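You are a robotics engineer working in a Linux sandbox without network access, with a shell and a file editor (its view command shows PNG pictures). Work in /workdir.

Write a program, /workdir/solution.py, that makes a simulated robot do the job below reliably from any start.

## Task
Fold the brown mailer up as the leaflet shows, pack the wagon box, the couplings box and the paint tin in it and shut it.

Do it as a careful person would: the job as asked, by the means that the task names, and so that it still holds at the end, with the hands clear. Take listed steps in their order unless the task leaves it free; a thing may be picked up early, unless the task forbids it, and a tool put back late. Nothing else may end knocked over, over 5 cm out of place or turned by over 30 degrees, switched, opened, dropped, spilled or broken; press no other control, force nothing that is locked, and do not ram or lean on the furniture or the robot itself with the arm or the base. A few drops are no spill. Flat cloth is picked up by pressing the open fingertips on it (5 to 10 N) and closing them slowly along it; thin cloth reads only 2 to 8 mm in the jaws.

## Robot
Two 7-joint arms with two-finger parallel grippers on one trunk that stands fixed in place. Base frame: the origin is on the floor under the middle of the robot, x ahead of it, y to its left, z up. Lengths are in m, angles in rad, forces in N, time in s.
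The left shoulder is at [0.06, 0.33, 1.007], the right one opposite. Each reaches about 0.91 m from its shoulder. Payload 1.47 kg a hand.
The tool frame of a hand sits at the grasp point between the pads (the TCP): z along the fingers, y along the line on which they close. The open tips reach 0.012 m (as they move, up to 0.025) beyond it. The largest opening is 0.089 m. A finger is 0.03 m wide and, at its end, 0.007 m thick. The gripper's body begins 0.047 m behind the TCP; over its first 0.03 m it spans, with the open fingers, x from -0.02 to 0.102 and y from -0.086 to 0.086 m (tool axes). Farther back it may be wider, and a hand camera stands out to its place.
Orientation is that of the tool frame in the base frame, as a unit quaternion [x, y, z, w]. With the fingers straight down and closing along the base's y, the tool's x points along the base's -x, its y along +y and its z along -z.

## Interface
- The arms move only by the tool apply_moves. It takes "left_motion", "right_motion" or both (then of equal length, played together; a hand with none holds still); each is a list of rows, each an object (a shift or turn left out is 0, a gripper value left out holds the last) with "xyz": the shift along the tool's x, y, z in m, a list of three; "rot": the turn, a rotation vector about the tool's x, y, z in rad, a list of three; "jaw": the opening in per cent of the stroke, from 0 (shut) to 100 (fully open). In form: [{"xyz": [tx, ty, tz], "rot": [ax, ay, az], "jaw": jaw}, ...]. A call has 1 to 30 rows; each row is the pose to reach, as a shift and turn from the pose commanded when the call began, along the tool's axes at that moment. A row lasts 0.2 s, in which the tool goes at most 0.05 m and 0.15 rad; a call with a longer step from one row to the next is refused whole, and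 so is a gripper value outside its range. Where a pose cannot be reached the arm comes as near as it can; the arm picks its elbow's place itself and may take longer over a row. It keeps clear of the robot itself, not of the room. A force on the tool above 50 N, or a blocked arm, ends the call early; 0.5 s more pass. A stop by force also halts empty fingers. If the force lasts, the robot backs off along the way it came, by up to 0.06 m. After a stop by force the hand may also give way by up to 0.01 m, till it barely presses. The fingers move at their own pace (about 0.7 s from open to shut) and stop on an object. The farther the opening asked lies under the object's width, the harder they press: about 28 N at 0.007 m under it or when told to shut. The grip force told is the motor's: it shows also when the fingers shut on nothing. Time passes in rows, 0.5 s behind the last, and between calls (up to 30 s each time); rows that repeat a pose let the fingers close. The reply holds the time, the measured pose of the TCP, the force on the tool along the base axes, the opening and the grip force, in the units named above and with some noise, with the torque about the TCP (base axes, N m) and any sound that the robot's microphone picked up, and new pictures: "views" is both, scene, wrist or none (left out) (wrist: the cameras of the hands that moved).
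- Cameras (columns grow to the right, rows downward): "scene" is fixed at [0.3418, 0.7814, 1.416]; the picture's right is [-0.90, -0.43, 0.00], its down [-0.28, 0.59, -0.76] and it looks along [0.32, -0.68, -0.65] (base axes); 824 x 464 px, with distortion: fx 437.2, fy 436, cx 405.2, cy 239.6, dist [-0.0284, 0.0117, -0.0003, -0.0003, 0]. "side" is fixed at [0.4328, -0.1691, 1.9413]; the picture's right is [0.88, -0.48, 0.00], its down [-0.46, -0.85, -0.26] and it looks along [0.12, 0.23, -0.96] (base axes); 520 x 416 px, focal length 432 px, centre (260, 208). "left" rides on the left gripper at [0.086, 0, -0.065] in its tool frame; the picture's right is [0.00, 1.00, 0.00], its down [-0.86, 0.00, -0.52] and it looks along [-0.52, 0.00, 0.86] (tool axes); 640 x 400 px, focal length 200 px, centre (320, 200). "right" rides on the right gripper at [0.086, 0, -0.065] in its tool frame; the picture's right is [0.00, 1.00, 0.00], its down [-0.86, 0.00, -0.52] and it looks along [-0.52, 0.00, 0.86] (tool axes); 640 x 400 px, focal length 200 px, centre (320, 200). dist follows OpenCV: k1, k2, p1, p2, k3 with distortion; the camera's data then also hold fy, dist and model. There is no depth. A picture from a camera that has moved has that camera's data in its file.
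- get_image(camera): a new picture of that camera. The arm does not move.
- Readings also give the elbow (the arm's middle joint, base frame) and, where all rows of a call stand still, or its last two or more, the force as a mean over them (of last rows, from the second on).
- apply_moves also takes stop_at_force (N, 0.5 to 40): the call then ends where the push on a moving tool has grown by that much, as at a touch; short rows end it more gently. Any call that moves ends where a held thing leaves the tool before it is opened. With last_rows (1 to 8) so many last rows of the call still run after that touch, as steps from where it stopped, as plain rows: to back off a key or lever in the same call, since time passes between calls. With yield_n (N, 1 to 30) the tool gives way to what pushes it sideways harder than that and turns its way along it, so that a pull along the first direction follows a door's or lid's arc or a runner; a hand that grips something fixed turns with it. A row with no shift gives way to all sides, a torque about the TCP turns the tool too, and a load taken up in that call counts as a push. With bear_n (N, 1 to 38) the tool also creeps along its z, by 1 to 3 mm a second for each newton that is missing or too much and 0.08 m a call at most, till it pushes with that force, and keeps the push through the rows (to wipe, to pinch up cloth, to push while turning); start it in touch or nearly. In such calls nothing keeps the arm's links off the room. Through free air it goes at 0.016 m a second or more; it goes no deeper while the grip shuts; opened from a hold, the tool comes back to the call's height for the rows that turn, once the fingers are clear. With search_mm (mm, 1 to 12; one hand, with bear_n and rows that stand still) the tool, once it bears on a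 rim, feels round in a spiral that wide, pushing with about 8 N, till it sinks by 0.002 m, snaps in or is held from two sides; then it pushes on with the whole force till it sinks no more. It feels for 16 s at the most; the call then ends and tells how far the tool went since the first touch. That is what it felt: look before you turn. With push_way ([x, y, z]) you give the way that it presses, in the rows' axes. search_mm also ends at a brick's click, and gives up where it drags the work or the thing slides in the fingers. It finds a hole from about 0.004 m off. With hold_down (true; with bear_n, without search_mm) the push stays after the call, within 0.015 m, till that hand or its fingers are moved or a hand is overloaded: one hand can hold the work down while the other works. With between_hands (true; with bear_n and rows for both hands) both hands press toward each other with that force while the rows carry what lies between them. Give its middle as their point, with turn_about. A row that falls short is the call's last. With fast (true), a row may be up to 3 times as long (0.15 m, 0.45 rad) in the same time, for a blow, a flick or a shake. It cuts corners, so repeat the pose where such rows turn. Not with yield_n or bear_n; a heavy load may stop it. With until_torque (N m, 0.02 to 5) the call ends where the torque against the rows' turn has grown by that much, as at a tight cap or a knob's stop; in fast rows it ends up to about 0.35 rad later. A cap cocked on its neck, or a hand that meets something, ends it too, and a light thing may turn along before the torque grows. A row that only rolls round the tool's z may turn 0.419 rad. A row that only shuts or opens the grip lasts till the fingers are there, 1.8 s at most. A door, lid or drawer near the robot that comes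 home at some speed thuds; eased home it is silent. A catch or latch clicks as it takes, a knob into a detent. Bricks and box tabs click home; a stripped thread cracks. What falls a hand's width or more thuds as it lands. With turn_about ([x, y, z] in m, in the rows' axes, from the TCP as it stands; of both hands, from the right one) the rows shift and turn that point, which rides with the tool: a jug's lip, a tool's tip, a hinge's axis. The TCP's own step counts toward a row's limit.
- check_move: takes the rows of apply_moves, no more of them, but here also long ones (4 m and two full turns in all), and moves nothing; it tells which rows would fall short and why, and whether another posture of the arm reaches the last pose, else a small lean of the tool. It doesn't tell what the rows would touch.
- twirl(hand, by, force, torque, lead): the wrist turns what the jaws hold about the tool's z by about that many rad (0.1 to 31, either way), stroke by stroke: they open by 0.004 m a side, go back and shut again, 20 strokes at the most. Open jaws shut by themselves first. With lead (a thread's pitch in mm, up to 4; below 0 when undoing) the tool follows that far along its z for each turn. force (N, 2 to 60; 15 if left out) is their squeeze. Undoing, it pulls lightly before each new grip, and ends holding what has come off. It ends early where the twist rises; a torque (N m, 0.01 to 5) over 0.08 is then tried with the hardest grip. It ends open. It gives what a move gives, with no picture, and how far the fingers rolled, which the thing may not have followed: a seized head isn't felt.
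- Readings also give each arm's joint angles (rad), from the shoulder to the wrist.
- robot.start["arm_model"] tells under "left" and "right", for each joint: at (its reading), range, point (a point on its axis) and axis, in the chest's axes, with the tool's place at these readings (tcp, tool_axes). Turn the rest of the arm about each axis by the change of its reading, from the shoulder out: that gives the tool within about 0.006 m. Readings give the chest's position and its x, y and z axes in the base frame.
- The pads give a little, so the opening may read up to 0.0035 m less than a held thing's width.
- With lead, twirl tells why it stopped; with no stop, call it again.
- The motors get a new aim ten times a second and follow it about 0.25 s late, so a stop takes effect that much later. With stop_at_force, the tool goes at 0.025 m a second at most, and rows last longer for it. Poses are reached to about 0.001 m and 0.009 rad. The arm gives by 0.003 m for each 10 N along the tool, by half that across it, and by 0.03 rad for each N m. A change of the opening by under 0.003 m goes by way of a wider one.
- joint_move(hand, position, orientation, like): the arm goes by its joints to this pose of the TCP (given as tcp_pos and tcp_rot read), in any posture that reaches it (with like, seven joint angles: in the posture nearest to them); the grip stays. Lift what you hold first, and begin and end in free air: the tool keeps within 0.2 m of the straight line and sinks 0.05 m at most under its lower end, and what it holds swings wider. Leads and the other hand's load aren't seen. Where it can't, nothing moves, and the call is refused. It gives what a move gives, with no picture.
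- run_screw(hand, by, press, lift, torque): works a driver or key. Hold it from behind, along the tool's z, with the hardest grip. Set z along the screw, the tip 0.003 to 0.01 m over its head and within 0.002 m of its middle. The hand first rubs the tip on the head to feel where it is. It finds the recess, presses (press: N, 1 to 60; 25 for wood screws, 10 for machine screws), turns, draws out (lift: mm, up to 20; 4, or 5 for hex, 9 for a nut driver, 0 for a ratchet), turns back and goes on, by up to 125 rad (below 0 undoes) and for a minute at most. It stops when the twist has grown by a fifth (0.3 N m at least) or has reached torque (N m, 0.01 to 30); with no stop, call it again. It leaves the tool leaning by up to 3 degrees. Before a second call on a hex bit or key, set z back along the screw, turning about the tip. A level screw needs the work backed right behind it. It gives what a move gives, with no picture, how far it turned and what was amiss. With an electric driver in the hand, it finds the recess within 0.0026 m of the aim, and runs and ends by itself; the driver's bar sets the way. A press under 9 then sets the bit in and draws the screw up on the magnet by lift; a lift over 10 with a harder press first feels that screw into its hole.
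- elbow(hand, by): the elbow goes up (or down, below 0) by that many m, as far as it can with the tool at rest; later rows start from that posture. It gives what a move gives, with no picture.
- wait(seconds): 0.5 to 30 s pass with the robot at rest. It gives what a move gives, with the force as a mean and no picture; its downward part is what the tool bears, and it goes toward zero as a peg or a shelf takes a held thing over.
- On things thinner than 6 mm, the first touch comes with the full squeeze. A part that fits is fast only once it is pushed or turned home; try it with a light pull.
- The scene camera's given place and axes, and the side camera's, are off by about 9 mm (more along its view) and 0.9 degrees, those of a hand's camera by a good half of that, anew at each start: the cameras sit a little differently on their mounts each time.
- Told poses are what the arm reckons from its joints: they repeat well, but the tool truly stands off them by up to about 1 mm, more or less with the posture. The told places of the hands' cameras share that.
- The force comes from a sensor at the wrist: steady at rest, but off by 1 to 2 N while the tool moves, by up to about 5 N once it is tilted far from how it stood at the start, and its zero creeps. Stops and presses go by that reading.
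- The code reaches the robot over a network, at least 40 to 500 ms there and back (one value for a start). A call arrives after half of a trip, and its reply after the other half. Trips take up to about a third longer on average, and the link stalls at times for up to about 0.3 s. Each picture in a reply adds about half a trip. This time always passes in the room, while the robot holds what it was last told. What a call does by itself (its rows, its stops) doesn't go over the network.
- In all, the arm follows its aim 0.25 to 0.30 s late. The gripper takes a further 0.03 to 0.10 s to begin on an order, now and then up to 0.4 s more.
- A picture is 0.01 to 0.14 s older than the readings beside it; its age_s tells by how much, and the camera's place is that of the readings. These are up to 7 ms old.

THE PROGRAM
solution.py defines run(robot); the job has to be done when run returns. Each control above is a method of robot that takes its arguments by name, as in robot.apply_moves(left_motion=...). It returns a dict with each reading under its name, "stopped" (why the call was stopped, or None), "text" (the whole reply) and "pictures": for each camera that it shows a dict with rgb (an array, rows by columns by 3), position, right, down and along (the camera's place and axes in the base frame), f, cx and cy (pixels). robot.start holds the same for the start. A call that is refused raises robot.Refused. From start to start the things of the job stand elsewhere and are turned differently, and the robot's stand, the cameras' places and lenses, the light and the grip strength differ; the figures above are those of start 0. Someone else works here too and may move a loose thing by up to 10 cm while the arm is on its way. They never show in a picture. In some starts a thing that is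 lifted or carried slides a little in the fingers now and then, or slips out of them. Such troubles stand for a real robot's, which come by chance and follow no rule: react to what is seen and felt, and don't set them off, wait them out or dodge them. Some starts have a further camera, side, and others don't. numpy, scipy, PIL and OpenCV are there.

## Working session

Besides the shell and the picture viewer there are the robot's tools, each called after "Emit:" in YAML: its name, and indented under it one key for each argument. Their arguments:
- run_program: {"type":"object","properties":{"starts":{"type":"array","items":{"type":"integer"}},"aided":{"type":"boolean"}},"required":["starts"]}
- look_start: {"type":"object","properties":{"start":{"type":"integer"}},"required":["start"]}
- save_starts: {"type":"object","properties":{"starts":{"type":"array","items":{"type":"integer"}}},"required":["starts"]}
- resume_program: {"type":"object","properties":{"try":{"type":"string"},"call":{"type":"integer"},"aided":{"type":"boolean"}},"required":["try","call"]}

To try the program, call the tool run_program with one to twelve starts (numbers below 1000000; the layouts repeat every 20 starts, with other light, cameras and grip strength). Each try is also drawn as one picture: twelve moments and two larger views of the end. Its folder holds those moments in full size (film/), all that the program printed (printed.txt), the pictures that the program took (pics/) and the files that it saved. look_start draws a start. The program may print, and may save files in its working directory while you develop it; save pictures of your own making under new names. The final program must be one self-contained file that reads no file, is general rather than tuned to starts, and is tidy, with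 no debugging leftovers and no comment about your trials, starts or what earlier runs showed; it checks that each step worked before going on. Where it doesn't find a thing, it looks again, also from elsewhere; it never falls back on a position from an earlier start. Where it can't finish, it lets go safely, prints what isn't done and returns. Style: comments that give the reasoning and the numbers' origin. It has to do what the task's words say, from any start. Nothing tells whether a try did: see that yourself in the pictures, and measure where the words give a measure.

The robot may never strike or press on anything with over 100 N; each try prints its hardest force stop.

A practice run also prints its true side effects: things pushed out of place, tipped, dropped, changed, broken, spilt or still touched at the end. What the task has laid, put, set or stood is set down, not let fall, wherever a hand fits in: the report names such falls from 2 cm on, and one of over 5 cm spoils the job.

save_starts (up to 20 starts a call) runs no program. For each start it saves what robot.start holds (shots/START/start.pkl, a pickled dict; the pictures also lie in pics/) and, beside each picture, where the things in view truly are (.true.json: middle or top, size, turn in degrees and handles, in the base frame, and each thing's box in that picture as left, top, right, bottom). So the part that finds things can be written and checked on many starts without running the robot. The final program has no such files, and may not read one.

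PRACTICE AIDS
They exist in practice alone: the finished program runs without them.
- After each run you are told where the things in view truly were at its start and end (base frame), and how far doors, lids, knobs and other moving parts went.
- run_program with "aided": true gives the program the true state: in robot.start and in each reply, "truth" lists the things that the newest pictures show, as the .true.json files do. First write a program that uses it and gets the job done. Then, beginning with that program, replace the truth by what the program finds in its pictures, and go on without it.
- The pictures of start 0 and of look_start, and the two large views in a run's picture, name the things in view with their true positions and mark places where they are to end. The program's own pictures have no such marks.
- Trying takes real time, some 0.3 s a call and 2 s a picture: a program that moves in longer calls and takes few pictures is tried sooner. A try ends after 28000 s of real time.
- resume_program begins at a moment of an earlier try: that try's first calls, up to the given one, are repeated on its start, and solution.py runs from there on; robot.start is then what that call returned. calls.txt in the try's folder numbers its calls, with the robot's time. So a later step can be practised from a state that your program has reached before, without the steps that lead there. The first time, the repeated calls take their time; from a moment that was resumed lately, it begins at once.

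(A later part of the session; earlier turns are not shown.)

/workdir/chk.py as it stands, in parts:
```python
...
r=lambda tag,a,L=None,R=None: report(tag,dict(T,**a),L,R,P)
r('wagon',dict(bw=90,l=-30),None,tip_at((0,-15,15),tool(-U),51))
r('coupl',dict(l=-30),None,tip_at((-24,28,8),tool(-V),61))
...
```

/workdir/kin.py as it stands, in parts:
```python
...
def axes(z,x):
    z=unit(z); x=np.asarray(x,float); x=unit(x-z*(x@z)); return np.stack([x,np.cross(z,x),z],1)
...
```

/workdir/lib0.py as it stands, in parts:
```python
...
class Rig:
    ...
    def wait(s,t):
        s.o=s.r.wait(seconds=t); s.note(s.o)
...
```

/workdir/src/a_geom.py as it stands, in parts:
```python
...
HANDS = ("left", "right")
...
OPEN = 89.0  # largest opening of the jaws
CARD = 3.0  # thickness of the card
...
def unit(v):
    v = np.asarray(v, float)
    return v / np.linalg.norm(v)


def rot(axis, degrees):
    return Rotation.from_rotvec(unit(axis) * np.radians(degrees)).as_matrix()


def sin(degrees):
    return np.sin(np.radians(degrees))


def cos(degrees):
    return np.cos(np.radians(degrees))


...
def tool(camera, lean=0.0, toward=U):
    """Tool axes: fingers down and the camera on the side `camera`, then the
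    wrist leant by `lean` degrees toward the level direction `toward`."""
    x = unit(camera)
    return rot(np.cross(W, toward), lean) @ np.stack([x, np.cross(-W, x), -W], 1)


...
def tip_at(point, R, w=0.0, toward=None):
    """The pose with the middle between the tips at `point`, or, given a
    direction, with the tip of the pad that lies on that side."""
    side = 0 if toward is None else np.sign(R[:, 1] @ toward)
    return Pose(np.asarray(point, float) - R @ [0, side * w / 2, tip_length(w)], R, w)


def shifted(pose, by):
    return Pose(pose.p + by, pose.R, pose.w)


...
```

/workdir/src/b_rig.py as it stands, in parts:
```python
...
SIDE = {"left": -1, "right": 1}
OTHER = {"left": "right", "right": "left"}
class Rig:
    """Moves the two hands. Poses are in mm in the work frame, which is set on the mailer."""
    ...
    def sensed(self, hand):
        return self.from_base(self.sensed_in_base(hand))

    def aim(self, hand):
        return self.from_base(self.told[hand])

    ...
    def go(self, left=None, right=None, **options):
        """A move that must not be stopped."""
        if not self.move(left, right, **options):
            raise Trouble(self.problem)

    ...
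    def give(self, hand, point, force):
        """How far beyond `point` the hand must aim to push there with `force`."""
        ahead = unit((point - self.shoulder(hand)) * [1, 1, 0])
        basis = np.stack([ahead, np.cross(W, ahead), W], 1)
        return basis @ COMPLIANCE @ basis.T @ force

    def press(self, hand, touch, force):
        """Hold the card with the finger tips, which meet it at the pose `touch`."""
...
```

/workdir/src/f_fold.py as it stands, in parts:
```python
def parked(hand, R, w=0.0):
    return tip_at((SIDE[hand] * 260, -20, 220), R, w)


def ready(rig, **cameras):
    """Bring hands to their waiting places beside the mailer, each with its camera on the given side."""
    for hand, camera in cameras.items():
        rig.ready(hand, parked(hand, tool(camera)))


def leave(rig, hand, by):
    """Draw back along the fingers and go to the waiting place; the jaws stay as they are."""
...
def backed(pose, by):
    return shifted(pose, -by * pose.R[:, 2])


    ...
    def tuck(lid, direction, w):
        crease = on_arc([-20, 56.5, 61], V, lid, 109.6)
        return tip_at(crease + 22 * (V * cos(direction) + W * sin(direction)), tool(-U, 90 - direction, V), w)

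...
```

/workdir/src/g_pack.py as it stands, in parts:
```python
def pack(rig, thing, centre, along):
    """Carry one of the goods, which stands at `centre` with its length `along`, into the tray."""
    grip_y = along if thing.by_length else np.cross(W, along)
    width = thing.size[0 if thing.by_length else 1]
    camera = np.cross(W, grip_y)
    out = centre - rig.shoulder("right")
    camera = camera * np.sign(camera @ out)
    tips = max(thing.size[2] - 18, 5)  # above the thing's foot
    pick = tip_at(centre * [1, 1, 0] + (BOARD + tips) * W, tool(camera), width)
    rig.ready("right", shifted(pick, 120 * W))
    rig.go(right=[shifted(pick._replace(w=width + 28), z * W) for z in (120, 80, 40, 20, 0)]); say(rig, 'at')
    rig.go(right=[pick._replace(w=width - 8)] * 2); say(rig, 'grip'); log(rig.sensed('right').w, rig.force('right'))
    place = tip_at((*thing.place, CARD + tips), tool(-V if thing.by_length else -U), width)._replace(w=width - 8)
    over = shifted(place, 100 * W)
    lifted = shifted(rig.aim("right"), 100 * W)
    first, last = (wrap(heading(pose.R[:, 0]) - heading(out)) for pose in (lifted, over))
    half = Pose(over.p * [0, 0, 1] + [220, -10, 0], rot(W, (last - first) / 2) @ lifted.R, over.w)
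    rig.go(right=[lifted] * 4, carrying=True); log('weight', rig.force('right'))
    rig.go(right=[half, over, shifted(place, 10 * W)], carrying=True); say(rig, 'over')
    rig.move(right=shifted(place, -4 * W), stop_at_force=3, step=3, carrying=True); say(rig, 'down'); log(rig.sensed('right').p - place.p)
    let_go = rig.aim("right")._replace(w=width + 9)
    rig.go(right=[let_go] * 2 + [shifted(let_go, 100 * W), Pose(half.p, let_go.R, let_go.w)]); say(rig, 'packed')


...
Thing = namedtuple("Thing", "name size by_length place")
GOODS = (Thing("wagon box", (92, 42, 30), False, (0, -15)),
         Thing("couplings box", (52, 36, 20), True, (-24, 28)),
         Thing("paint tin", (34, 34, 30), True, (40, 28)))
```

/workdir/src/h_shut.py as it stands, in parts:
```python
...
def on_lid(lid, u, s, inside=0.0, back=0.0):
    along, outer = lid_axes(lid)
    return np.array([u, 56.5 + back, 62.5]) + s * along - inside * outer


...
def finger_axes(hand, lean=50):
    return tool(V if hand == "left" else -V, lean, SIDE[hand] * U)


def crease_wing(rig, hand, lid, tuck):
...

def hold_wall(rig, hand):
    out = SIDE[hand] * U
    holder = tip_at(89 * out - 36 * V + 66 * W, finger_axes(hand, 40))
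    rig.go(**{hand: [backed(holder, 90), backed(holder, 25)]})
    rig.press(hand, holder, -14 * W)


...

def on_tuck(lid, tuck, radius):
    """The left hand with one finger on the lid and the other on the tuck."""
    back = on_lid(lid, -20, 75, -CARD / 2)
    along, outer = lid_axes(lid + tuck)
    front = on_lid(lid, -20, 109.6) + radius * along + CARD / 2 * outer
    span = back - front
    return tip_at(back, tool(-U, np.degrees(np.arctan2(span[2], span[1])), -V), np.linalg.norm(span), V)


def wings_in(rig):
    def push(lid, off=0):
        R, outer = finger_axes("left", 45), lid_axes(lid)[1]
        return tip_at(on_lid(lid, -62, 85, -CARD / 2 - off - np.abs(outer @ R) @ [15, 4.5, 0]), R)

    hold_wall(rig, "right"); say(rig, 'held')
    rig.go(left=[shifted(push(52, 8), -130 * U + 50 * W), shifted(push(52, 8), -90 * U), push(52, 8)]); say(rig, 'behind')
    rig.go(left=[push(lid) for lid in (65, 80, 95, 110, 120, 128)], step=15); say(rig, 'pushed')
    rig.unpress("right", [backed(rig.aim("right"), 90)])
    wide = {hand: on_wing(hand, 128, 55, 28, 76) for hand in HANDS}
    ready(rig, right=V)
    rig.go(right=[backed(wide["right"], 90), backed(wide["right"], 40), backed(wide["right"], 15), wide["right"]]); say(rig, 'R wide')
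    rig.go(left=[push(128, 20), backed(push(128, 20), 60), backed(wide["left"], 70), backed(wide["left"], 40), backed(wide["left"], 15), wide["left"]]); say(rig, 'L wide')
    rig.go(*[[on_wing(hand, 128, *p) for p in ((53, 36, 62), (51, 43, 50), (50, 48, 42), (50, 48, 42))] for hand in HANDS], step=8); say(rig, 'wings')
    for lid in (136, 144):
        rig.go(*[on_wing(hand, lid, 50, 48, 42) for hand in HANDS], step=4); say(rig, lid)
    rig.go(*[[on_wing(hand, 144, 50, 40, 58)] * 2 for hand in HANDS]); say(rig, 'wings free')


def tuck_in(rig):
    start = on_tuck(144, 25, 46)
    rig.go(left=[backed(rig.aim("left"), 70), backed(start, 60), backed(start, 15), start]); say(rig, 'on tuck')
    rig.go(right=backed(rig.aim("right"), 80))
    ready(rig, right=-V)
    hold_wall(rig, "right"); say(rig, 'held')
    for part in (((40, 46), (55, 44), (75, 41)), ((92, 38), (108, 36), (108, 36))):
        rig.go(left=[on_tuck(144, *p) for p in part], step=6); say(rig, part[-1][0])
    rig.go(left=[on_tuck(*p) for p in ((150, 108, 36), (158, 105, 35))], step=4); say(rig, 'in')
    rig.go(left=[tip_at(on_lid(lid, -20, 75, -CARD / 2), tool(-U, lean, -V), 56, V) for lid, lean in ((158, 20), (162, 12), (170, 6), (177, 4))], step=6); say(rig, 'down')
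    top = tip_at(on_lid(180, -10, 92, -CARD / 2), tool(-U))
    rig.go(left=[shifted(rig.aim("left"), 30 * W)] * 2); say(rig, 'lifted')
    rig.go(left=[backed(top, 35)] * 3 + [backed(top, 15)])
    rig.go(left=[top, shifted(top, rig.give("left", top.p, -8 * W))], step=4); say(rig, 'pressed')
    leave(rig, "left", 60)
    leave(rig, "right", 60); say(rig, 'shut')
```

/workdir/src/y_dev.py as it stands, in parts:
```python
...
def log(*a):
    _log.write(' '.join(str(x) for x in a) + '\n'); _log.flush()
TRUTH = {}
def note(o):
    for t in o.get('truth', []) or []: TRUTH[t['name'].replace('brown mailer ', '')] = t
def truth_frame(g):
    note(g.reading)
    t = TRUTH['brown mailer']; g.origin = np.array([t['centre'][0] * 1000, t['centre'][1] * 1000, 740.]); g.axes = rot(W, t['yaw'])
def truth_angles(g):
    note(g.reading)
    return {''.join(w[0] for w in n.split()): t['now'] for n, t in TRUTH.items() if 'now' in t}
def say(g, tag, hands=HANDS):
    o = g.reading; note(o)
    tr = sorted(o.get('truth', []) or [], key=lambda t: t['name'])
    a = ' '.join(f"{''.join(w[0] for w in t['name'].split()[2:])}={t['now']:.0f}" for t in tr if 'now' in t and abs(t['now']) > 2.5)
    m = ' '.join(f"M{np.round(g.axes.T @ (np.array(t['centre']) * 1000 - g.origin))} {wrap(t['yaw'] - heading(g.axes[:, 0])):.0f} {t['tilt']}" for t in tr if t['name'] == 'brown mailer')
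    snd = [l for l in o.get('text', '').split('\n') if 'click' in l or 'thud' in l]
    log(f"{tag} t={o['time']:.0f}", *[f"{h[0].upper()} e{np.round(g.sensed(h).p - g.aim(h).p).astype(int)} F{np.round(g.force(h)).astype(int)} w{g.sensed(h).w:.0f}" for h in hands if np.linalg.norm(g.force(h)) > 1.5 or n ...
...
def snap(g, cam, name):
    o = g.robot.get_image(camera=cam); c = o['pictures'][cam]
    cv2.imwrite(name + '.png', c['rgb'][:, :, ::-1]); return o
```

```bash
cd /workdir; python3 - <<'E'
import re
p='src/g_pack.py'; s=open(p).read()
s=s.replace("tips = max(thing.size[2] - 18, 5)","tips = thing.size[2] - 13").replace("w=width + 9","w=width + 7").replace("(0, -15)","(0, -14)").replace("(-24, 28)","(-20, 29)").replace("(40, 28)","(40, 29)")
open(p,'w').write(s)
p='src/h_shut.py'; s=open(p).read()
s=s.replace('''    out = SIDE[hand] * U
    holder = tip_at(89 * out - 36 * V + 66 * W, finger_axes(hand, 40))
    rig.go(**{hand: [backed(holder, 90), backed(holder, 25)]})
    rig.press(hand, holder, -14 * W)''','''    holder = on_corner(hand)
    rig.go(**{hand: [backed(holder, 90), backed(holder, 25)]})
    rig.press(hand, holder, -14 * W)''').replace('def hold_wall(','''def on_corner(hand):
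    toward = unit([SIDE[hand], -0.5, 0])
    return tip_at((SIDE[hand] * 90, -50, 67), tool(np.cross(toward, W), 45, toward))


def hold_wall(''')
s=s.replace("def on_tuck(lid, tuck, radius):","def on_tuck(lid, tuck, radius, s):").replace("back = on_lid(lid, -20, 75, -CARD / 2)","back = on_lid(lid, -20, s, -CARD / 2)")
s=s.replace("on_tuck(144, 25, 46)","on_tuck(144, 25, 46, 75)").replace("(((40, 46), (55, 44), (75, 41)), ((92, 38), (108, 36), (108, 36)))","(((40, 46, 75), (55, 44, 72), (75, 41, 68)), ((92, 38, 64), (108, 36, 62), (108, 36, 62)))").replace("((150, 108, 36), (158, 105, 35))","((150, 108, 36, 62), (158, 105, 35, 62))")
s=s.replace("on_lid(lid, -20, 75, -CARD / 2), tool(-U, lean, -V), 56, V) for lid, lean in ((158, 20), (162, 12), (170, 6), (177, 4))","on_lid(lid, -20, 62, -CARD / 2), tool(-U, lean, -V), 70, V) for lid, lean in ((158, 12), (162, 8), (170, 4), (177, 2))")
open(p,'w').write(s)
s=open('chk.py').read()
s=s[:s.index("r('wagon'")]+'''
r('wagon',dict(bw=90,l=-30),None,tip_at((0,-14,20),tool(-U),49))
r('coupl',dict(l=-30,bw=84),None,tip_at((-20,29,10),tool(-V),59))
r('tin',dict(l=-30,bw=84),None,tip_at((40,29,20),tool(-V),41))
H=on_corner('right')
r('push',dict(l=38,tf=35,rlw=55,llw=55),None,H)
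r('tuck1',dict(l=54,tf=108,rlw=90,llw=90),on_tuck(144,108,36,62),None)
r('tuck2',dict(l=68,tf=105,rlw=90,llw=90),on_tuck(158,105,35,62),H)
'''
open('chk.py','w').write(s)
E
python3 chk.py | paste -s | sed -E 's/\t    / /g; s/\t/\n/g'
cat >> src/y_dev.py <<'E'
def refresh(g, name='x'):
    g.reading['truth'] = snap(g, 'scene', name)['truth']; note(g.reading)
    for h in HANDS: note(snap(g, h, name + h))
    truth_frame(g)
def dev_pack(g):
    for th in GOODS:
        t = TRUTH[th.name]; yaw = t['yaw'] if th.name != 'paint tin' else TRUTH['couplings box']['yaw']
        pack(g, th, g.axes.T @ (np.array(t['centre']) * 1000 - g.origin), g.axes.T @ rot(W, yaw) @ U)
    refresh(g, 'packed')
    for th in GOODS: t = TRUTH[th.name]; log(th.name, g.axes.T @ (np.array(t['centre']) * 1000 - g.origin), t['yaw'])
E
cat > exp.py <<'E'
@guarded
def run(g):
    g=rig=Rig(g); refresh(g)
    dev_pack(g)
    ready(g,left=-U,right=-V); crease_wing(g,'right',60,78); refresh(g,'w1'); say(g,'== w1')
    ready(g,left=V,right=-U); crease_wing(g,'left',64,98); refresh(g,'w2'); say(g,'== w2')
E
./mk
```

```text
wagon R: f-/fw 3 k-/fw 0 [j7 -0.6 j6 1.0 j5 -0.0 j4 1.3]
coupl R: k+/lbe 6 k+/lwt 3 k+/liw 3 [j7 -2.2 j6 1.1 j5 -0.1 j4 0.9]
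tin R: k-/rbe 6 k-/rwt 4 k-/riw 4 [j7 -2.2 j6 1.0 j5 -0.1 j4 1.3]
push R: f+/fw 4 f+/rfe 6 f+/row 4 f+/rwt 3 f+/riw 5 f-/fw 1 f-/rfe 2 f-/row 1 f-/rwt 0 f-/riw 3 [j7 -1.3 j6 -0.6 j5 -0.5 j4 2.5]
tuck1 L: f+/l 0 f-/tf 0 [j7 1.9 j6 0.6 j5 -0.0 j4 2.7]
tuck2 L: f+/l 0 f-/fw 5 f-/tf 0 [j7 2.0 j6 0.2 j5 -0.2 j4 2.9] R: f+/fw 4 f+/tf 6 f+/rfe 6 f+/row 4 f+/rwt 3 f+/riw 5 f+/rlw 6 f-/fw 1 f-/rfe 2 f-/row 1 f-/rwt 0 f-/riw 3 [j7 -1.3 j6 -0.6 j5 -0.5 j4 2.5] hands 62 box/palm
built
16:00:31
```

```bash
cd /workdir; python3 - <<'E'
p='src/h_shut.py'; s=open(p).read()
s=s.replace("tool(np.cross(toward, W), 45, toward)","tool(SIDE[hand] * np.cross(W, toward), 45, toward)").replace("    ready(rig, right=-V)\n    hold_wall","    ready(rig, right=V)\n    hold_wall").replace('    hold_wall(rig, "right"); say(rig, \'held\')\n    rig.go(left=[shifted(push','    ready(rig, left=V, right=V)\n    hold_wall(rig, "right"); say(rig, \'held\')\n    rig.go(left=[shifted(push')
open(p,'w').write(s)
E
./mk
```

```text
built
16:00:47
```

Emit:
resume_program:
  try: "047_start7"
  call: 122
  aided: true

```text
start 7: the program ran to its end; ended at 433 s after 56 calls; force stops 0; side effects: none; picture: runs/048_start7/film.png
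truly, at the start (base frame, m): brown mailer middle [0.361, 0.179, 0.741], turned -74.0 degrees; wagon box middle [0.565, -0.185, 0.761], turned 157.0 degrees; brown mailer inside top [0.365, 0.18, 0.743], turned -74.0 degrees; couplings box middle [0.592, -0.109, 0.756], turned 146.0 degrees; paint tin middle [0.643, -0.051, 0.761], turned 153.0 degrees; brown mailer back wall middle [0.445, 0.203, 0.741], turned to -0.0 degrees (shut 90.0, open 0.0); brown mailer left back ear middle [0.412, 0.313, 0.741], turned to 0.0 degrees (shut 90.0, open 0.0); brown mailer lid middle [0.527, 0.226, 0.741], turned to -0.0 degrees (shut 90.0, open 0.0); brown mailer left outer wall middle [0.327, 0.298, 0.741], turned to -0.0 degrees (shut 90.0, open 0.0); brown mailer right back ear middle [0.475, 0.092, 0.741], turned to 0.0 degrees (shut 90.0, open 0.0); brown mailer right inner wall middle [0.413, -0.005, 0.741], turned to 0.0 degrees (shut 90.0, open 0.0); brown mailer front wall middle [0.278, 0.155, 0.741], turned to 0.0 degrees (shut 90.0, open 0.0); brown mailer left lid wing middle [0.499, 0.327, 0.741], turned to 0.0 degrees (shut 90.0, open 0.0); brown mailer right outer wall middle [0.395, 0.059, 0.741], turned to -0.0 degrees (shut 90.0, open 0.0); goods board middle [0.599, -0.118, 0.743], turned 153.0 degrees; brown mailer left wall top middle [0.318, 0.331, 0.741], turned to 0.0 degrees (shut 90.0, open 0.0)
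truly, at the end (base frame, m): brown mailer middle [0.424, 0.218, 0.741], turned -93.0 degrees; wagon box middle [0.406, 0.216, 0.758], turned -94.0 degrees; brown mailer inside top [0.428, 0.218, 0.743], turned -93.0 degrees; couplings box middle [0.453, 0.236, 0.753], turned -94.0 degrees; paint tin middle [0.447, 0.176, 0.758], turned -28.0 degrees; brown mailer right lid wing middle [0.489, 0.117, 0.859], turned to 46.8 degrees (shut 90.0, open 0.0); brown mailer left lid wing middle [0.499, 0.309, 0.86], turned to 55.1 degrees (shut 90.0, open 0.0); brown mailer right wall top middle [0.418, 0.128, 0.803], turned to 80.6 degrees (shut 90.0, open 0.0); brown mailer left wall top middle [0.429, 0.308, 0.803], turned to 82.2 degrees (shut 90.0, open 0.0); brown mailer right outer wall middle [0.418, 0.125, 0.772], turned to 89.6 degrees (shut 90.0, open 0.0); brown mailer right inner wall middle [0.419, 0.132, 0.774], turned to 98.7 degrees (shut 90.0, open 0.0); brown mailer left outer wall middle [0.429, 0.312, 0.772], turned to 89.6 degrees (shut 90.0, open 0.0); brown mailer left front ear middle [0.396, 0.31, 0.772], turned to 89.5 degrees (shut 90.0, open 0.0); brown mailer left inner wall middle [0.429, 0.305, 0.773], turned to 97.1 degrees (shut 90.0, open 0.0); brown mailer left back ear middle [0.464, 0.306, 0.773], turned to 89.5 degrees (shut 90.0, open 0.0); brown mailer tuck flap middle [0.531, 0.212, 0.929], turned to 28.4 degrees (shut 90.0, open 0.0)
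truly, parts that move: brown mailer back wall turns from 90 (shut) to 0 (open) degrees: -0 at the start, -0 to 89.1 on the way, 83.9 at the end; brown mailer left back ear turns from 90 (shut) to 0 (open) degrees: 0 at the start, 0 to 89.9 on the way, 89.5 at the end; brown mailer lid turns from 90 (shut) to 0 (open) degrees: -0 at the start, -24.5 to -0 on the way, -18.7 at the end; brown mailer left outer wall turns from 90 (shut) to 0 (open) degrees: -0 at the start, -0 to 90.3 on the way, 89.6 at the end; brown mailer right back ear turns from 90 (shut) to 0 (open) degrees: 0 at the start, 0 to 89.5 on the way, 89.5 at the end; brown mailer right inner wall turns from 90 (shut) to 0 (open) degrees: 0 at the start, 0 to 98.7 on the way, 98.7 at the end; brown mailer front wall turns from 90 (shut) to 0 (open) degrees: 0 at the start, 0 to 90.2 on the way, 87.9 at the end; brown mailer left lid wing turns from 90 (shut) to 0 (open) degrees: 0 at the start, -0.8 to 109.4 on the way, 55.1 at the end
```

```bash
cd /workdir; ./lg | sed -E 's/ (lbe|lfe|rbe|rfe|low|row|liw|riw|lwt|rwt)=[0-9]+//g'; tail -2 runs/048*/calls.txt
```

```text
runs/048_start7
at t=308 | l=-24 tf=18 M[0 0 1] 0 0
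grip t=310 | l=-24 tf=18 M[0 0 1] 0 0
41.099999999999994 [0 0.2 0.6]
weight [0.2 0.1 -0.1]
over t=316 | bw=84 fw=88 M[0 0 1] 0 0
down t=319 | bw=84 fw=88 M[0 0 1] 0 0 | stopped in row 5 (right hand)
[0.9 -1 0.7]
packed t=322 | bw=84 fw=88 l=-24 M[0 0 1] 0 0
at t=326 | M[0 0 1] 0 0
grip t=328 | M[0 0 1] 0 0
51.1 [0.3 0.1 0.4]
weight [0.2 0.3 0.1]
over t=335 | bw=84 fw=88 l=-24 M[0 0 1] 0 0
down t=337 | bw=84 fw=88 l=-24 M[-1 0 1] 0 0 | stopped in row 5 (right hand)
[-0.9 0.8 1.6]
packed t=341 | fw=88 l=-24 M[-1 0 1] 0 0
at t=347 | M[-1 0 1] 0 0
grip t=349 R e[0 0 1] F[0 0 3] w34 | M[-1 0 1] 0 0
33.7 [0.3 -0.2 2.8]
weight [0.4 0.2 0.1]
over t=358 | bw=84 fw=88 l=-24 M[-1 0 1] 0 0
down t=360 | bw=84 fw=88 l=-24 M[-1 0 1] 0 0 | stopped in row 5 (right hand)
[-0.5 -0.3 1.2]
packed t=364 | fw=88 l=-24 M[-1 0 1] 0 0
wagon box [2.7 -12.9 18] -93.0
couplings box [-18.7 31.1 13] -93.0
paint tin [41.4 31.2 18] -28.0
tuck t=376 | bw=84 l=-22 tf=16 M[0 1 1] 0 0
tuck bent t=379 L e[0 0 -1] F[0 -1 1] w3 | bw=84 l=-24 tf=40 M[0 3 2] 0 0
upright t=381 | bw=84 l=-9 tf=34 M[0 -16 4] 0 3
wing t=389 L e[-3 1 -2] F[-6 -1 -1] w3 R e[3 1 -1] F[6 0 1] w0 | bw=84 l=-16 rlw=93 tf=40 M[-7 -26 6] 0 4
off t=391 | bw=84 l=-16 rlw=47 tf=39 M[0 -23 6] 0 4
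released t=398 | rlw=47 M[-1 -8 1] 0 0
== w1 t=398 | rlw=47 M[0 0 1] 0 0
tuck t=412 | bw=84 l=-18 rlw=47 tf=32 M[0 4 2] 0 0
upright t=414 | bw=84 l=-9 rlw=47 tf=33 M[0 -12 5] 0 3
wing t=421 L e[-2 0 0] F[-4 0 -1] w0 R e[2 2 -1] F[5 -1 0] w3 | bw=84 fw=88 llw=109 l=-19 rlw=47 tf=42 M[4 -26 7] 0 5
off t=423 | bw=84 llw=55 l=-15 rlw=47 tf=39 M[-1 -21 6] 0 4
released t=431 | llw=55 rlw=47 M[0 -3 1] 0 0
== w2 t=431 | llw=55 rlw=47 M[0 0 1] 0 0
16:07:49
177 432.3 s get_image
178 433.0 s get_image
```

```bash
cd /workdir
cat > exp.py <<'E'
@guarded
def run(g):
    g=rig=Rig(g); refresh(g)
    wings_in(g); snap(g,'scene','a'); snap(g,'left','b')
    tuck_in(g); refresh(g,'end'); say(g,'== end')
    g.reading=g.robot.wait(seconds=5); refresh(g,'end2'); log(truth_angles(g))
E
./mk
```

```text
built
16:20:35
```

Emit:
resume_program:
  try: "048_start7"
  call: 178
  aided: true

```text
start 7: the program ran to its end; ended at 517 s after 44 calls; force stops 0; side effects: none; picture: runs/049_start7/film.png
truly, at the start (base frame, m): brown mailer middle [0.361, 0.179, 0.741], turned -74.0 degrees; wagon box middle [0.565, -0.185, 0.761], turned 157.0 degrees; brown mailer inside top [0.365, 0.18, 0.743], turned -74.0 degrees; couplings box middle [0.592, -0.109, 0.756], turned 146.0 degrees; paint tin middle [0.643, -0.051, 0.761], turned 153.0 degrees; brown mailer back wall middle [0.445, 0.203, 0.741], turned to -0.0 degrees (shut 90.0, open 0.0); brown mailer left back ear middle [0.412, 0.313, 0.741], turned to 0.0 degrees (shut 90.0, open 0.0); brown mailer lid middle [0.527, 0.226, 0.741], turned to -0.0 degrees (shut 90.0, open 0.0); brown mailer left outer wall middle [0.327, 0.298, 0.741], turned to -0.0 degrees (shut 90.0, open 0.0); brown mailer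 right back ear middle [0.475, 0.092, 0.741], turned to 0.0 degrees (shut 90.0, open 0.0); brown mailer right inner wall middle [0.413, -0.005, 0.741], turned to 0.0 degrees (shut 90.0, open 0.0); brown mailer front wall middle [0.278, 0.155, 0.741], turned to 0.0 degrees (shut 90.0, open 0.0); brown mailer left lid wing middle [0.499, 0.327, 0.741], turned to 0.0 degrees (shut 90.0, open 0.0); brown mailer right outer wall middle [0.395, 0.059, 0.741], turned to -0.0 degrees (shut 90.0, open 0.0); goods board middle [0.599, -0.118, 0.743], turned 153.0 degrees; brown mailer left wall top middle [0.318, 0.331, 0.741], turned to 0.0 degrees (shut 90.0, open 0.0)
truly, at the end (base frame, m): brown mailer middle [0.252, 0.211, 0.741], turned -68.0 degrees; wagon box middle [0.239, 0.2, 0.758], turned -68.0 degrees; brown mailer inside top [0.256, 0.213, 0.743], turned -68.0 degrees; couplings box middle [0.274, 0.24, 0.753], turned -68.0 degrees; paint tin middle [0.297, 0.181, 0.758], turned -2.0 degrees; brown mailer right lid wing middle [0.333, 0.139, 0.858], turned to 46.3 degrees (shut 90.0, open 0.0); brown mailer left lid wing middle [0.26, 0.317, 0.858], turned to 52.8 degrees (shut 90.0, open 0.0); brown mailer right wall top middle [0.286, 0.127, 0.803], turned to 84.3 degrees (shut 90.0, open 0.0); brown mailer tuck flap middle [0.303, 0.232, 0.936], turned to 27.7 degrees (shut 90.0, open 0.0); brown mailer right outer wall middle [0.287, 0.124, 0.772], turned to 89.5 degrees (shut 90.0, open 0.0); brown mailer right back ear middle [0.318, 0.14, 0.773], turned to 89.5 degrees (shut 90.0, open 0.0); brown mailer lid middle [0.312, 0.235, 0.857], turned to 3.3 degrees (shut 90.0, open 0.0); brown mailer right inner wall middle [0.284, 0.131, 0.773], turned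 to 95.0 degrees (shut 90.0, open 0.0); brown mailer right front ear middle [0.255, 0.115, 0.772], turned to 89.5 degrees (shut 90.0, open 0.0); goods board middle [0.599, -0.118, 0.743], turned 153.0 degrees; brown mailer left wall top middle [0.219, 0.295, 0.803], turned to 83.5 degrees (shut 90.0, open 0.0)
truly, parts that move: brown mailer back wall turns from 90 (shut) to 0 (open) degrees: -0 at the start, -0 to 84.7 on the way, 84.5 at the end; brown mailer left back ear turns from 90 (shut) to 0 (open) degrees: 0 at the start, 0 to 89.5 on the way, 89.5 at the end; brown mailer lid turns from 90 (shut) to 0 (open) degrees: -0 at the start, -24.5 to 18.8 on the way, 3.3 at the end; brown mailer left outer wall turns from 90 (shut) to 0 (open) degrees: -0 at the start, -0 to 89.6 on the way, 89.6 at the end; brown mailer right back ear turns from 90 (shut) to 0 (open) degrees: 0 at the start, 0 to 89.5 on the way, 89.5 at the end; brown mailer right inner wall turns from 90 (shut) to 0 (open) degrees: 0 at the start, 0 to 98.7 on the way, 95 at the end; brown mailer front wall turns from 90 (shut) to 0 (open) degrees: 0 at the start, 0 to 87.9 on the way, 87.7 at the end; brown mailer left lid wing turns from 90 (shut) to 0 (open) degrees: 0 at the start, -0.8 to 107 on the way, 52.8 at the end
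```

```bash
cd /workdir; ./lg | sed -E 's/ (lbe|lfe|rbe|rfe|low|row|liw|riw|lwt|rwt)=[0-9]+//g'
```

```text
runs/049_start7
held t=448 R e[-3 2 8] F[-1 0 13] w0 | bw=84 fw=88 l=-19 rlw=47 tf=28 M[0 0 2] 0 0
behind t=451 L e[0 -2 -2] F[0 -1 0] w0 R e[-3 2 8] F[-1 0 12] w0 | bw=84 fw=88 llw=54 l=-19 rlw=47 tf=28 M[0 0 2] 0 0
pushed t=454 R e[-2 2 8] F[1 0 13] w0 | bw=85 fw=88 llw=54 l=19 rlw=46 tf=28 M[-12 -32 2] 18 0
R wide t=461 R e[-1 1 1] F[0 0 2] w76 | bw=84 llw=54 l=4 rlw=59 tf=28 M[-23 -59 1] 23 0
L wide t=464 | bw=84 llw=54 l=4 rlw=52 tf=28 M[-31 -66 1] 22 0
wings t=466 | bw=84 llw=54 l=4 rlw=47 tf=28 M[-28 -73 1] 24 0
136 t=467 | bw=84 llw=54 l=4 rlw=50 tf=28 M[-29 -79 1] 24 0
144 t=469 | bw=84 llw=54 l=4 rlw=53 tf=28 M[-31 -84 1] 24 0
wings free t=470 | bw=84 llw=54 l=4 rlw=50 tf=28 M[-33 -85 1] 24 0
on tuck t=476 | bw=84 llw=53 l=8 rlw=46 tf=28 M[5 -146 1] 23 0
held t=488 | bw=84 fw=88 llw=53 l=4 rlw=46 tf=28 M[7 -151 1] 22 0
75 t=490 | bw=84 fw=88 llw=53 l=14 rlw=46 tf=28 M[7 -151 1] 22 0
108 t=492 | bw=84 fw=88 llw=53 l=10 rlw=46 tf=28 M[9 -154 2] 22 0
in t=495 | bw=84 fw=88 llw=53 l=6 rlw=46 tf=28 M[16 -174 2] 25 2
down t=496 | bw=84 llw=53 l=6 rlw=46 tf=28 M[16 -174 2] 25 2
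lifted t=498 | bw=84 fw=88 llw=53 l=6 rlw=46 tf=28 M[16 -174 2] 25 3
pressed t=502 | bw=84 llw=53 l=3 rlw=46 tf=28 M[16 -174 1] 25 0
shut t=507 | bw=84 llw=53 l=3 rlw=46 tf=28 M[16 -174 1] 25 0
== end t=507 | llw=53 l=3 rlw=46 tf=28 M[0 0 1] 0 0
{'rlw': 46.3, 'llw': 52.8, 'lwt': 83.5, 'riw': 95.0, 'rbe': 89.5, 'low': 89.6, 'liw': 95.8, 'lbe': 89.5, 'tf': 27.7, 'l': 3.3, 'rwt': 84.3, 'fw': 87.7, 'bw': 84.5, 'row': 89.5, 'rfe': 89.5}
16:27:52
```

```bash
cd /workdir; cat > src/h_shut.py <<'E'


def lid_axes(lid):
    """Along the lid from its hinge, and out of its outer face; `lid` is 0 lying back and 180 shut."""
    return V * cos(lid) + W * sin(lid), V * sin(lid) - W * cos(lid)


def on_lid(lid, u, s, inside=0.0):
    """The back wall leans out as far as its ears let it, which sets the hinge 5 mm back."""
    along, outer = lid_axes(lid)
    return np.array([u, 61.5, 62.3]) + s * along - inside * outer


def tuck_grip(hand, lid, tuck, w):
    return tip_at(on_lid(lid, SIDE[hand] * 10, 109.6) + 22 * lid_axes(tuck)[0], tool(-U, 90 - tuck, V), w)


def crease_wing(rig, hand, lid, tuck):
    """The other hand takes the lid by the tuck, and keeps it."""
    holder, side = OTHER[hand], SIDE[hand]
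    along, outer = lid_axes(lid)
    R = rot(U, lid - 90) @ tool(-V, 50, side * U)

    def tip(u, inside):
        return tip_at(on_lid(lid, side * u, 64, inside), R)

    start = tuck_grip(holder, lid, tuck, 60)
    rig.go(**{holder: [shifted(backed(start, 50), -120 * side * U), backed(start, 50), start]})
    rig.go(**{holder: [start._replace(w=0)] * 2}); say(rig, 'tuck')
    rig.go(**{hand: [shifted(tip(200, 0), 50 * W), tip(165, -30), tip(120, -28)]})
    rig.go(**{hand: [tip(*p) for p in ((120, -10), (120, 10), (110, 32), (92, 46), (71, 46), (71, 46))]}, step=12); say(rig, 'wing')
    rig.go(**{hand: [tip(100, 50), tip(150, 50)]}, step=25); say(rig, 'off')
    leave(rig, hand, 30)


def on_wall(w):
    return tip_at((89.8, -30, 46), tool(-V, 35, -V), w)


def behind_lid(lid):
    return tip_at(on_lid(lid, -10, 98, -CARD / 2), tool(-U), OPEN, V)


def crease_flaps(rig, lid, tuck):
    ready(rig, left=-U, right=-U)
    rig.go(left=parked("left", tool(-V)))
    crease_wing(rig, "left", lid, tuck)
    rig.go(right=[rig.aim("right")._replace(w=60)] * 2)
    leave(rig, "right", 50); say(rig, 'released')
    ready(rig, left=-U, right=-V)
    crease_wing(rig, "right", lid, tuck)
    rig.go(right=[shifted(backed(on_wall(38), 70), 60 * U), backed(on_wall(38), 50), on_wall(38)]); say(rig, 'at wall')
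    rig.go(right=[on_wall(0)] * 2); say(rig, 'wall'); log(rig.sensed('right').w)
    rig.pressing.add("right")
    rig.go(right=shifted(on_wall(0), rig.give("right", on_wall(0).p, -6 * W)), step=3)
    rig.go(left=[tuck_grip("left", *p, 0) for p in ((50, 95), (40, 118), (40, 118))], step=15); say(rig, 'tuck bent')
    rig.go(left=[tuck_grip("left", *p, 0) for p in ((55, 102), (70, 110), (85, 120), (72, 110))], step=20); say(rig, 'upright')
    rig.go(left=[rig.aim("left")._replace(w=OPEN)] * 2 + [shifted(behind_lid(66), 25 * W + 8 * V), shifted(behind_lid(66), 8 * V)]); say(rig, 'behind')
    rig.go(left=[behind_lid(lid) for lid in (80, 95, 110, 125, 138, 138)], step=15); say(rig, 'pushed')
    rig.go(left=[behind_lid(lid) for lid in (125, 110, 98)], step=20); say(rig, 'eased')
    leave(rig, "left", 70)
    rig.go(right=on_wall(0), step=3)
    rig.pressing.discard("right")
    rig.go(right=[on_wall(36)] * 2)
    leave(rig, "right", 50); say(rig, 'creased')


def on_wing(hand, lid, reach, slant, w, tilt=25):
    """One finger on the lid `reach` from its middle, the other beside the wing."""
    out = SIDE[hand] * U
    along, outer = lid_axes(lid)
    across = out * cos(slant) - outer * sin(slant)
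    diagonal = out * sin(slant) + outer * cos(slant)
    z, x = -diagonal * cos(tilt) - along * sin(tilt), diagonal * sin(tilt) - along * cos(tilt)
    corner = on_lid(lid, SIDE[hand] * reach, 85, -CARD / 2)
    return tip_at(corner + 15 * x, np.stack([x, np.cross(z, x), z], 1), w, -across)


def on_tuck(lid, tuck, radius, s):
    """The left hand with one finger on the lid and the other on the tuck."""
    back = on_lid(lid, -15, s, -CARD / 2)
    along, outer = lid_axes(lid + tuck)
    span = back - (on_lid(lid, -15, 109.6) + radius * along + CARD / 2 * outer)
    return tip_at(back, tool(-U, np.degrees(np.arctan2(span[2], span[1])), -V), np.linalg.norm(span), V)


def wings_in(rig):
    def both(*ways):
        return [[on_wing(hand, *p) for p in ways] for hand in HANDS]

    ready(rig, left=V, right=V)
    wide = [on_wing(hand, 100, 55, 30, 78, 50) for hand in HANDS]
    rig.go(*[[shifted(pose, SIDE[hand] * 70 * U + 60 * W), backed(pose, 25), pose] for hand, pose in zip(HANDS, wide)]); say(rig, 'wide')
    rig.go(*both((112, 55, 30, 78, 40), (124, 55, 30, 76, 30)), step=10); say(rig, 'on lid')
    rig.go(*both((126, 53, 36, 62), (128, 51, 43, 50), (128, 50, 48, 42), (128, 50, 48, 42)), step=8); say(rig, 'wings')
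    for lid in (136, 144):
        rig.go(*both((lid, 50, 48, 42)), step=4); say(rig, lid)
    rig.go(*both((144, 50, 40, 58), (144, 50, 40, 58))); say(rig, 'wings free')


def backstop():
    return tip_at((-5, 63 + 15 * cos(25), 52), tool(V, 25, V), 70)


def tuck_in(rig):
    start = on_tuck(144, 28, 46, 75)
    rig.go(left=[backed(rig.aim("left"), 70), backed(start, 60), backed(start, 15), start]); say(rig, 'on tuck')
    stop = backstop()
    rig.go(right=[backed(rig.aim("right"), 40), shifted(stop, 130 * U + 20 * V + 70 * W), shifted(stop, 20 * V + 30 * W), shifted(stop, 10 * V), stop]); say(rig, 'stop')
    for part in (((40, 46, 75), (55, 44, 72), (75, 41, 68)), ((92, 38, 64), (108, 36, 62), (108, 36, 62))):
        rig.go(left=[on_tuck(144, *p) for p in part], step=6); say(rig, part[-1][0])
    rig.go(left=[on_tuck(*p) for p in ((150, 108, 36, 62), (158, 105, 35, 62))], step=4); say(rig, 'in')
    rig.go(left=[tip_at(on_lid(lid, -15, 62, -CARD / 2), tool(-U, lean, -V), 72, V) for lid, lean in ((158, 12), (162, 8), (170, 4), (177, 2))], step=6); say(rig, 'down')
    top = tip_at(on_lid(180, -10, 92, -CARD / 2), tool(-U))
    rig.go(left=[shifted(rig.aim("left"), 30 * W)] * 2); say(rig, 'lifted')
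    rig.go(right=[shifted(stop, 20 * V + 30 * W), shifted(stop, 130 * U + 20 * V + 70 * W)])
    rig.go(left=[backed(top, 35)] * 3 + [backed(top, 15)])
    rig.go(left=[top, shifted(top, rig.give("left", top.p, -8 * W))], step=4); say(rig, 'pressed')
    leave(rig, "left", 60)
    leave(rig, "right", 30); say(rig, 'shut')
E
python3 - <<'E'
s=open('chk.py').read()
s=s[:s.index("r('wagon'")].replace("bw=90","bw=85")+'''
def tip(side,u,i,lid=60): return tip_at(on_lid(lid, side * u, 64, i), rot(U, lid - 90) @ tool(-V, 50, side * U))
r('lw0',dict(l=-25,tf=18),tip(-1,120,-28),tuck_grip('right',60,78,3))
r('lw',dict(l=-25,tf=18,llw=105),tip(-1,71,46),tuck_grip('right',60,78,3))
r('rw',dict(l=-25,tf=18,rlw=105,llw=50),tuck_grip('left',60,78,3),tip(1,71,46))
r('bend',dict(l=-45,tf=78,rlw=50,llw=50),tuck_grip('left',40,118,3),on_wall(9))
r('upr',dict(l=0,tf=35,rlw=50,llw=50),tuck_grip('left',85,120,3),on_wall(9))
r('behind',dict(l=-13,tf=40,rlw=50,llw=50),shifted(behind_lid(66),8*V),None)
r('push',dict(l=53,tf=40,rlw=50,llw=50),behind_lid(138),on_wall(9))
r('wide',dict(l=15,tf=40,rlw=50,llw=50),*[on_wing(h,100,55,30,78,50) for h in HANDS])
r('t0',dict(l=59,tf=40,rlw=90,llw=90),on_tuck(144,28,46,75),backstop())
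r('t1',dict(l=59,tf=108,rlw=90,llw=90),on_tuck(144,108,36,62),backstop())
r('t2',dict(l=92,tf=90,rlw=90,llw=90),tip_at(on_lid(177, -15, 62, -CARD / 2), tool(-U, 2, -V), 72, V),backstop())
'''
open('chk.py','w').write(s)
E
python3 chk.py | paste -s | sed -E 's/\t    / /g; s/\t/\n/g'; grep -n get_image runs/048_start7/calls.txt | tail -14
```

```text
lw0 L: [j7 2.8 j6 1.7 j5 0.7 j4 1.4] R: f+/tf 0 f-/tf 0 [j7 -0.8 j6 1.8 j5 0.1 j4 0.3 MISS 80] hands 81 palm/cam
lw L: f+/llw 0 f-/llw 0 [j7 2.8 j6 1.6 j5 0.7 j4 1.8] R: f+/tf 0 f-/tf 0 [j7 -0.8 j6 1.8 j5 0.1 j4 0.3 MISS 80] hands 36 palm/cam
rw L: f+/tf 0 f-/tf 0 [j7 1.7 j6 1.4 j5 0.1 j4 1.6] R: f+/rlw 0 f-/rlw 0 [j7 -3.0 j6 1.1 j5 1.1 j4 1.6] hands 88 f-/f+
bend L: f+/tf 0 f-/tf 0 [j7 2.1 j6 0.3 j5 -0.3 j4 2.4] R: f+/fw 0 f+/rfe 3 f+/row 6 f+/rwt 1 f+/riw 0 f-/fw 4 f-/rfe 3 f-/row 0 f-/rwt 1 f-/riw 7 [j7 -1.2 j6 0.6 j5 -1.0 j4 2.0] hands 99 /
upr L: f+/tf 0 f-/tf 0 [j7 2.0 j6 0.3 j5 -0.2 j4 2.7] R: f+/fw 0 f+/rfe 3 f+/row 6 f+/rwt 1 f+/riw 0 f-/fw 4 f-/rfe 3 f-/row 0 f-/rwt 1 f-/riw 7 [j7 -1.2 j6 0.6 j5 -1.0 j4 2.0] hands 76 palm/box
behind L: palm/tf 0 cam/tf 7 [j7 1.8 j6 0.9 j5 0.0 j4 2.2]
push L: f+/l 0 [j7 1.8 j6 0.8 j5 0.0 j4 2.6] R: f+/fw 0 f+/rfe 3 f+/row 6 f+/rwt 1 f+/riw 0 k+/tf 0 f-/fw 4 f-/rfe 3 f-/row 0 f-/rwt 1 f-/riw 7 palm/tf 0 [j7 -1.2 j6 0.6 j5 -1.0 j4 2.0] hands 27 box/box
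wide L: f+/l 0 f-/llw 6 [j7 0.3 j6 1.5 j5 0.3 j4 1.9] R: f+/rlw 6 f-/l 0 [j7 0.9 j6 1.3 j5 0.5 j4 1.3] hands 86 k+/k-
t0 L: f+/l 0 [j7 1.7 j6 1.2 j5 0.1 j4 2.2] R: f+/bw 0 f+/l 2 f-/bw 0 f-/l 2 [j7 0.8 j6 1.7 j5 0.1 j4 0.3 MISS 79] hands 9 k+/box
t1 L: f+/l 0 f-/tf 0 [j7 1.9 j6 0.6 j5 -0.0 j4 2.7] R: f+/bw 0 f+/l 2 f-/bw 0 f-/l 2 [j7 0.8 j6 1.7 j5 0.1 j4 0.3 MISS 79] hands 25 k+/box
t2 L: f+/l 0 [j7 1.8 j6 0.6 j5 -0.0 j4 2.7] R: f+/bw 0 f+/l 2 f-/bw 0 f-/l 2 [j7 0.8 j6 1.7 j5 0.1 j4 0.3 MISS 79] hands 45 k+/box
72:72 183.6 s get_image
99:99 240.8 s get_image
123:123 300.9 s get_image
124:124 301.6 s get_image
125:125 302.2 s get_image
147:147 364.0 s get_image
148:148 364.6 s get_image
149:149 365.3 s get_image
162:162 398.3 s get_image
163:163 398.9 s get_image
164:164 399.6 s get_image
176:176 431.6 s get_image
177:177 432.3 s get_image
178:178 433.0 s get_image
```

```bash
cd /workdir; python3 - <<'E'
p='src/h_shut.py'; s=open(p).read()
s=s.replace('''    return tip_at(on_lid(lid, SIDE[hand] * 10, 109.6) + 22 * lid_axes(tuck)[0], tool(-U, 90 - tuck, V), w)''','''    u, lean = (30, 30) if hand == "right" else (-10, 0)
    return tip_at(on_lid(lid, u, 109.6) + 22 * lid_axes(tuck)[0], rot(U, tuck - 90) @ tool(-U, lean, U), w)''')
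s=s.replace('''    along, outer = lid_axes(lid)
    R = rot(U, lid - 90) @ tool(-V, 50, side * U)
''','').replace("side * u, 64, inside), R)","side * u, 60, inside), tool(-V, 50, side * U))").replace("tip(165, -30), tip(120, -28)","tip(165, -36), tip(120, -34)").replace("((120, -10), (120, 10),","((120, -15), (120, 10),")
s=s.replace("tip_at((89.8, -30, 46), tool(-V, 35, -V), w)","tip_at((89.8, -20, 47), tool(-V, 40, -V), w)")
s=s.replace("def behind_lid(lid):\n    return tip_at(on_lid(lid, -10, 98,","def behind_lid(lid, s=98):\n    return tip_at(on_lid(lid, -10, s,")
s=s.replace('''    rig.go(left=[tuck_grip("left", *p, 0) for p in ((55, 102), (70, 110), (85, 120), (72, 110))], step=20); say(rig, 'upright')
    rig.go(left=[rig.aim("left")._replace(w=OPEN)] * 2 + [shifted(behind_lid(66), 25 * W + 8 * V), shifted(behind_lid(66), 8 * V)]); say(rig, 'behind')
    rig.go(left=[behind_lid(lid) for lid in (80, 95, 110, 125, 138, 138)], step=15); say(rig, 'pushed')
    rig.go(left=[behind_lid(lid) for lid in (125, 110, 98)], step=20); say(rig, 'eased')''','''    rig.go(left=[tuck_grip("left", *p, 0) for p in ((50, 105), (58, 100))], step=20); say(rig, 'upright')
    rig.go(left=[rig.aim("left")._replace(w=OPEN)] * 2 + [shifted(behind_lid(58, 108), 15 * V)]); say(rig, 'behind')
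    rig.go(left=[behind_lid(*p) for p in ((65, 108), (80, 104), (95, 100), (110, 98), (127, 98), (127, 98))], step=15); say(rig, 'pushed')
    rig.go(left=[behind_lid(lid) for lid in (112, 100, 90)], step=20); say(rig, 'eased')''')
s=s.replace("def on_wing(hand, lid, reach, slant, w, tilt=25):","def on_wing(hand, lid, reach, slant, w, tilt=25, s=85):").replace("reach, 85, -CARD / 2)","reach, s, -CARD / 2)")
s=s.replace("on_wing(hand, 100, 55, 30, 78, 50)","on_wing(hand, 92, 55, 30, 78, 55, 94)").replace("both((112, 55, 30, 78, 40), (124, 55, 30, 76, 30))","both((108, 55, 30, 78, 42, 92), (122, 55, 30, 76, 30, 88))")
s=s.replace('''    return tip_at((-5, 63 + 15 * cos(25), 52), tool(V, 25, V), 70)''','''    toward = unit([1, 0.17, 0])
    return tip_at((-20, 76, 44), tool(np.cross(W, toward), 55, toward))''')
open(p,'w').write(s)
s=open('chk.py').read()
s=s[:s.index("def tip(side")]+'''
def tip(side,u,i,lid=60): return tip_at(on_lid(lid, side * u, 60, i), tool(-V, 50, side * U))
r('lw0',dict(l=-25,tf=18),tip(-1,120,-34),tuck_grip('right',60,78,3))
r('lw',dict(l=-25,tf=18,llw=105),tip(-1,71,46),tuck_grip('right',60,78,3))
r('rw',dict(l=-25,tf=18,rlw=105,llw=50),tuck_grip('left',60,78,3),tip(1,71,46))
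r('behind',dict(l=-27,tf=40,rlw=50,llw=50),shifted(behind_lid(58,108),15*V),None)
r('push',dict(l=42,tf=40,rlw=50,llw=50),behind_lid(127),on_wall(9))
r('wide',dict(l=15,tf=40,rlw=50,llw=50),*[on_wing(h,92,55,30,78,55,94) for h in HANDS])
r('t0',dict(l=59,tf=40,rlw=90,llw=90),on_tuck(144,28,46,75),backstop())
r('t2',dict(l=92,tf=90,rlw=90,llw=90),tip_at(on_lid(177, -15, 62, -CARD / 2), tool(-U, 2, -V), 72, V),backstop())
'''
open('chk.py','w').write(s)
E
python3 chk.py | paste -s | sed -E 's/\t    / /g; s/\t/\n/g'
cat > exp.py <<'E'
@guarded
def run(g):
    g=rig=Rig(g); refresh(g)
    crease_flaps(g,60,78); refresh(g,'c'); say(g,'== creased')
    wings_in(g); snap(g,'scene','a'); snap(g,'left','b')
    tuck_in(g); refresh(g,'end'); say(g,'== end')
    g.reading=g.robot.wait(seconds=5); refresh(g,'end2'); log(truth_angles(g))
E
./mk
```

```text
lw0 L: f-/llw 5 k-/llw 7 [j7 2.3 j6 1.3 j5 0.9 j4 1.8] R: f+/tf 0 k+/tf 0 f-/tf 0 k-/tf 0 [j7 -1.1 j6 1.1 j5 0.5 j4 1.1] hands 99 /
lw L: f+/llw 0 f-/llw 0 [j7 2.3 j6 1.3 j5 0.9 j4 2.2] R: f+/tf 0 k+/tf 0 f-/tf 0 k-/tf 0 [j7 -1.1 j6 1.1 j5 0.5 j4 1.1] hands 108 f-/f-
rw L: f+/tf 0 f-/tf 0 [j7 1.7 j6 1.4 j5 0.1 j4 1.6] R: f+/rlw 0 f-/rlw 0 [j7 2.7 j6 0.6 j5 1.3 j4 1.9] hands 87 f-/f+
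behind L: palm/tf 3 [j7 1.8 j6 0.9 j5 0.0 j4 2.1]
push L: f+/l 0 f+/tf 8 [j7 1.8 j6 0.9 j5 0.0 j4 2.6] R: f+/fw 2 f+/rfe 3 f+/row 6 f+/rwt 1 f+/riw 0 k+/fw 5 k+/rwt 7 k+/riw 8 f-/fw 5 f-/rfe 3 f-/row 0 f-/rwt 1 f-/riw 7 k-/row 7 k-/rwt 7 box/tf 0 [j7 -1.1 j6 0.6 j5 -1.2 j4 2.0] hands 33 f-/body
wide L: [j7 0.3 j6 1.6 j5 0.2 j4 1.7] R: [j7 1.0 j6 1.5 j5 0.5 j4 1.1] hands 82 k+/k-
t0 L: f+/l 0 [j7 1.7 j6 1.2 j5 0.1 j4 2.2] R: f+/bw 0 f+/l 3 k+/bw 4 k+/l 5 f-/bw 0 f-/l 1 k-/bw 7 k-/l 6 palm/bw 4 palm/l 4 palm/rbe 6 palm/rlw 8 [j7 -0.5 j6 0.8 j5 1.4 j4 1.5] hands 30 k+/palm
t2 L: f+/l 0 [j7 1.8 j6 0.6 j5 -0.0 j4 2.7] R: f+/bw 0 f+/l 4 k+/bw 4 k+/l 5 f-/bw 0 f-/l 1 k-/bw 7 k-/l 7 palm/bw 4 palm/l 5 palm/rbe 6 [j7 -0.5 j6 0.8 j5 1.4 j4 1.5] hands 35 k+/palm
built
16:31:59
```

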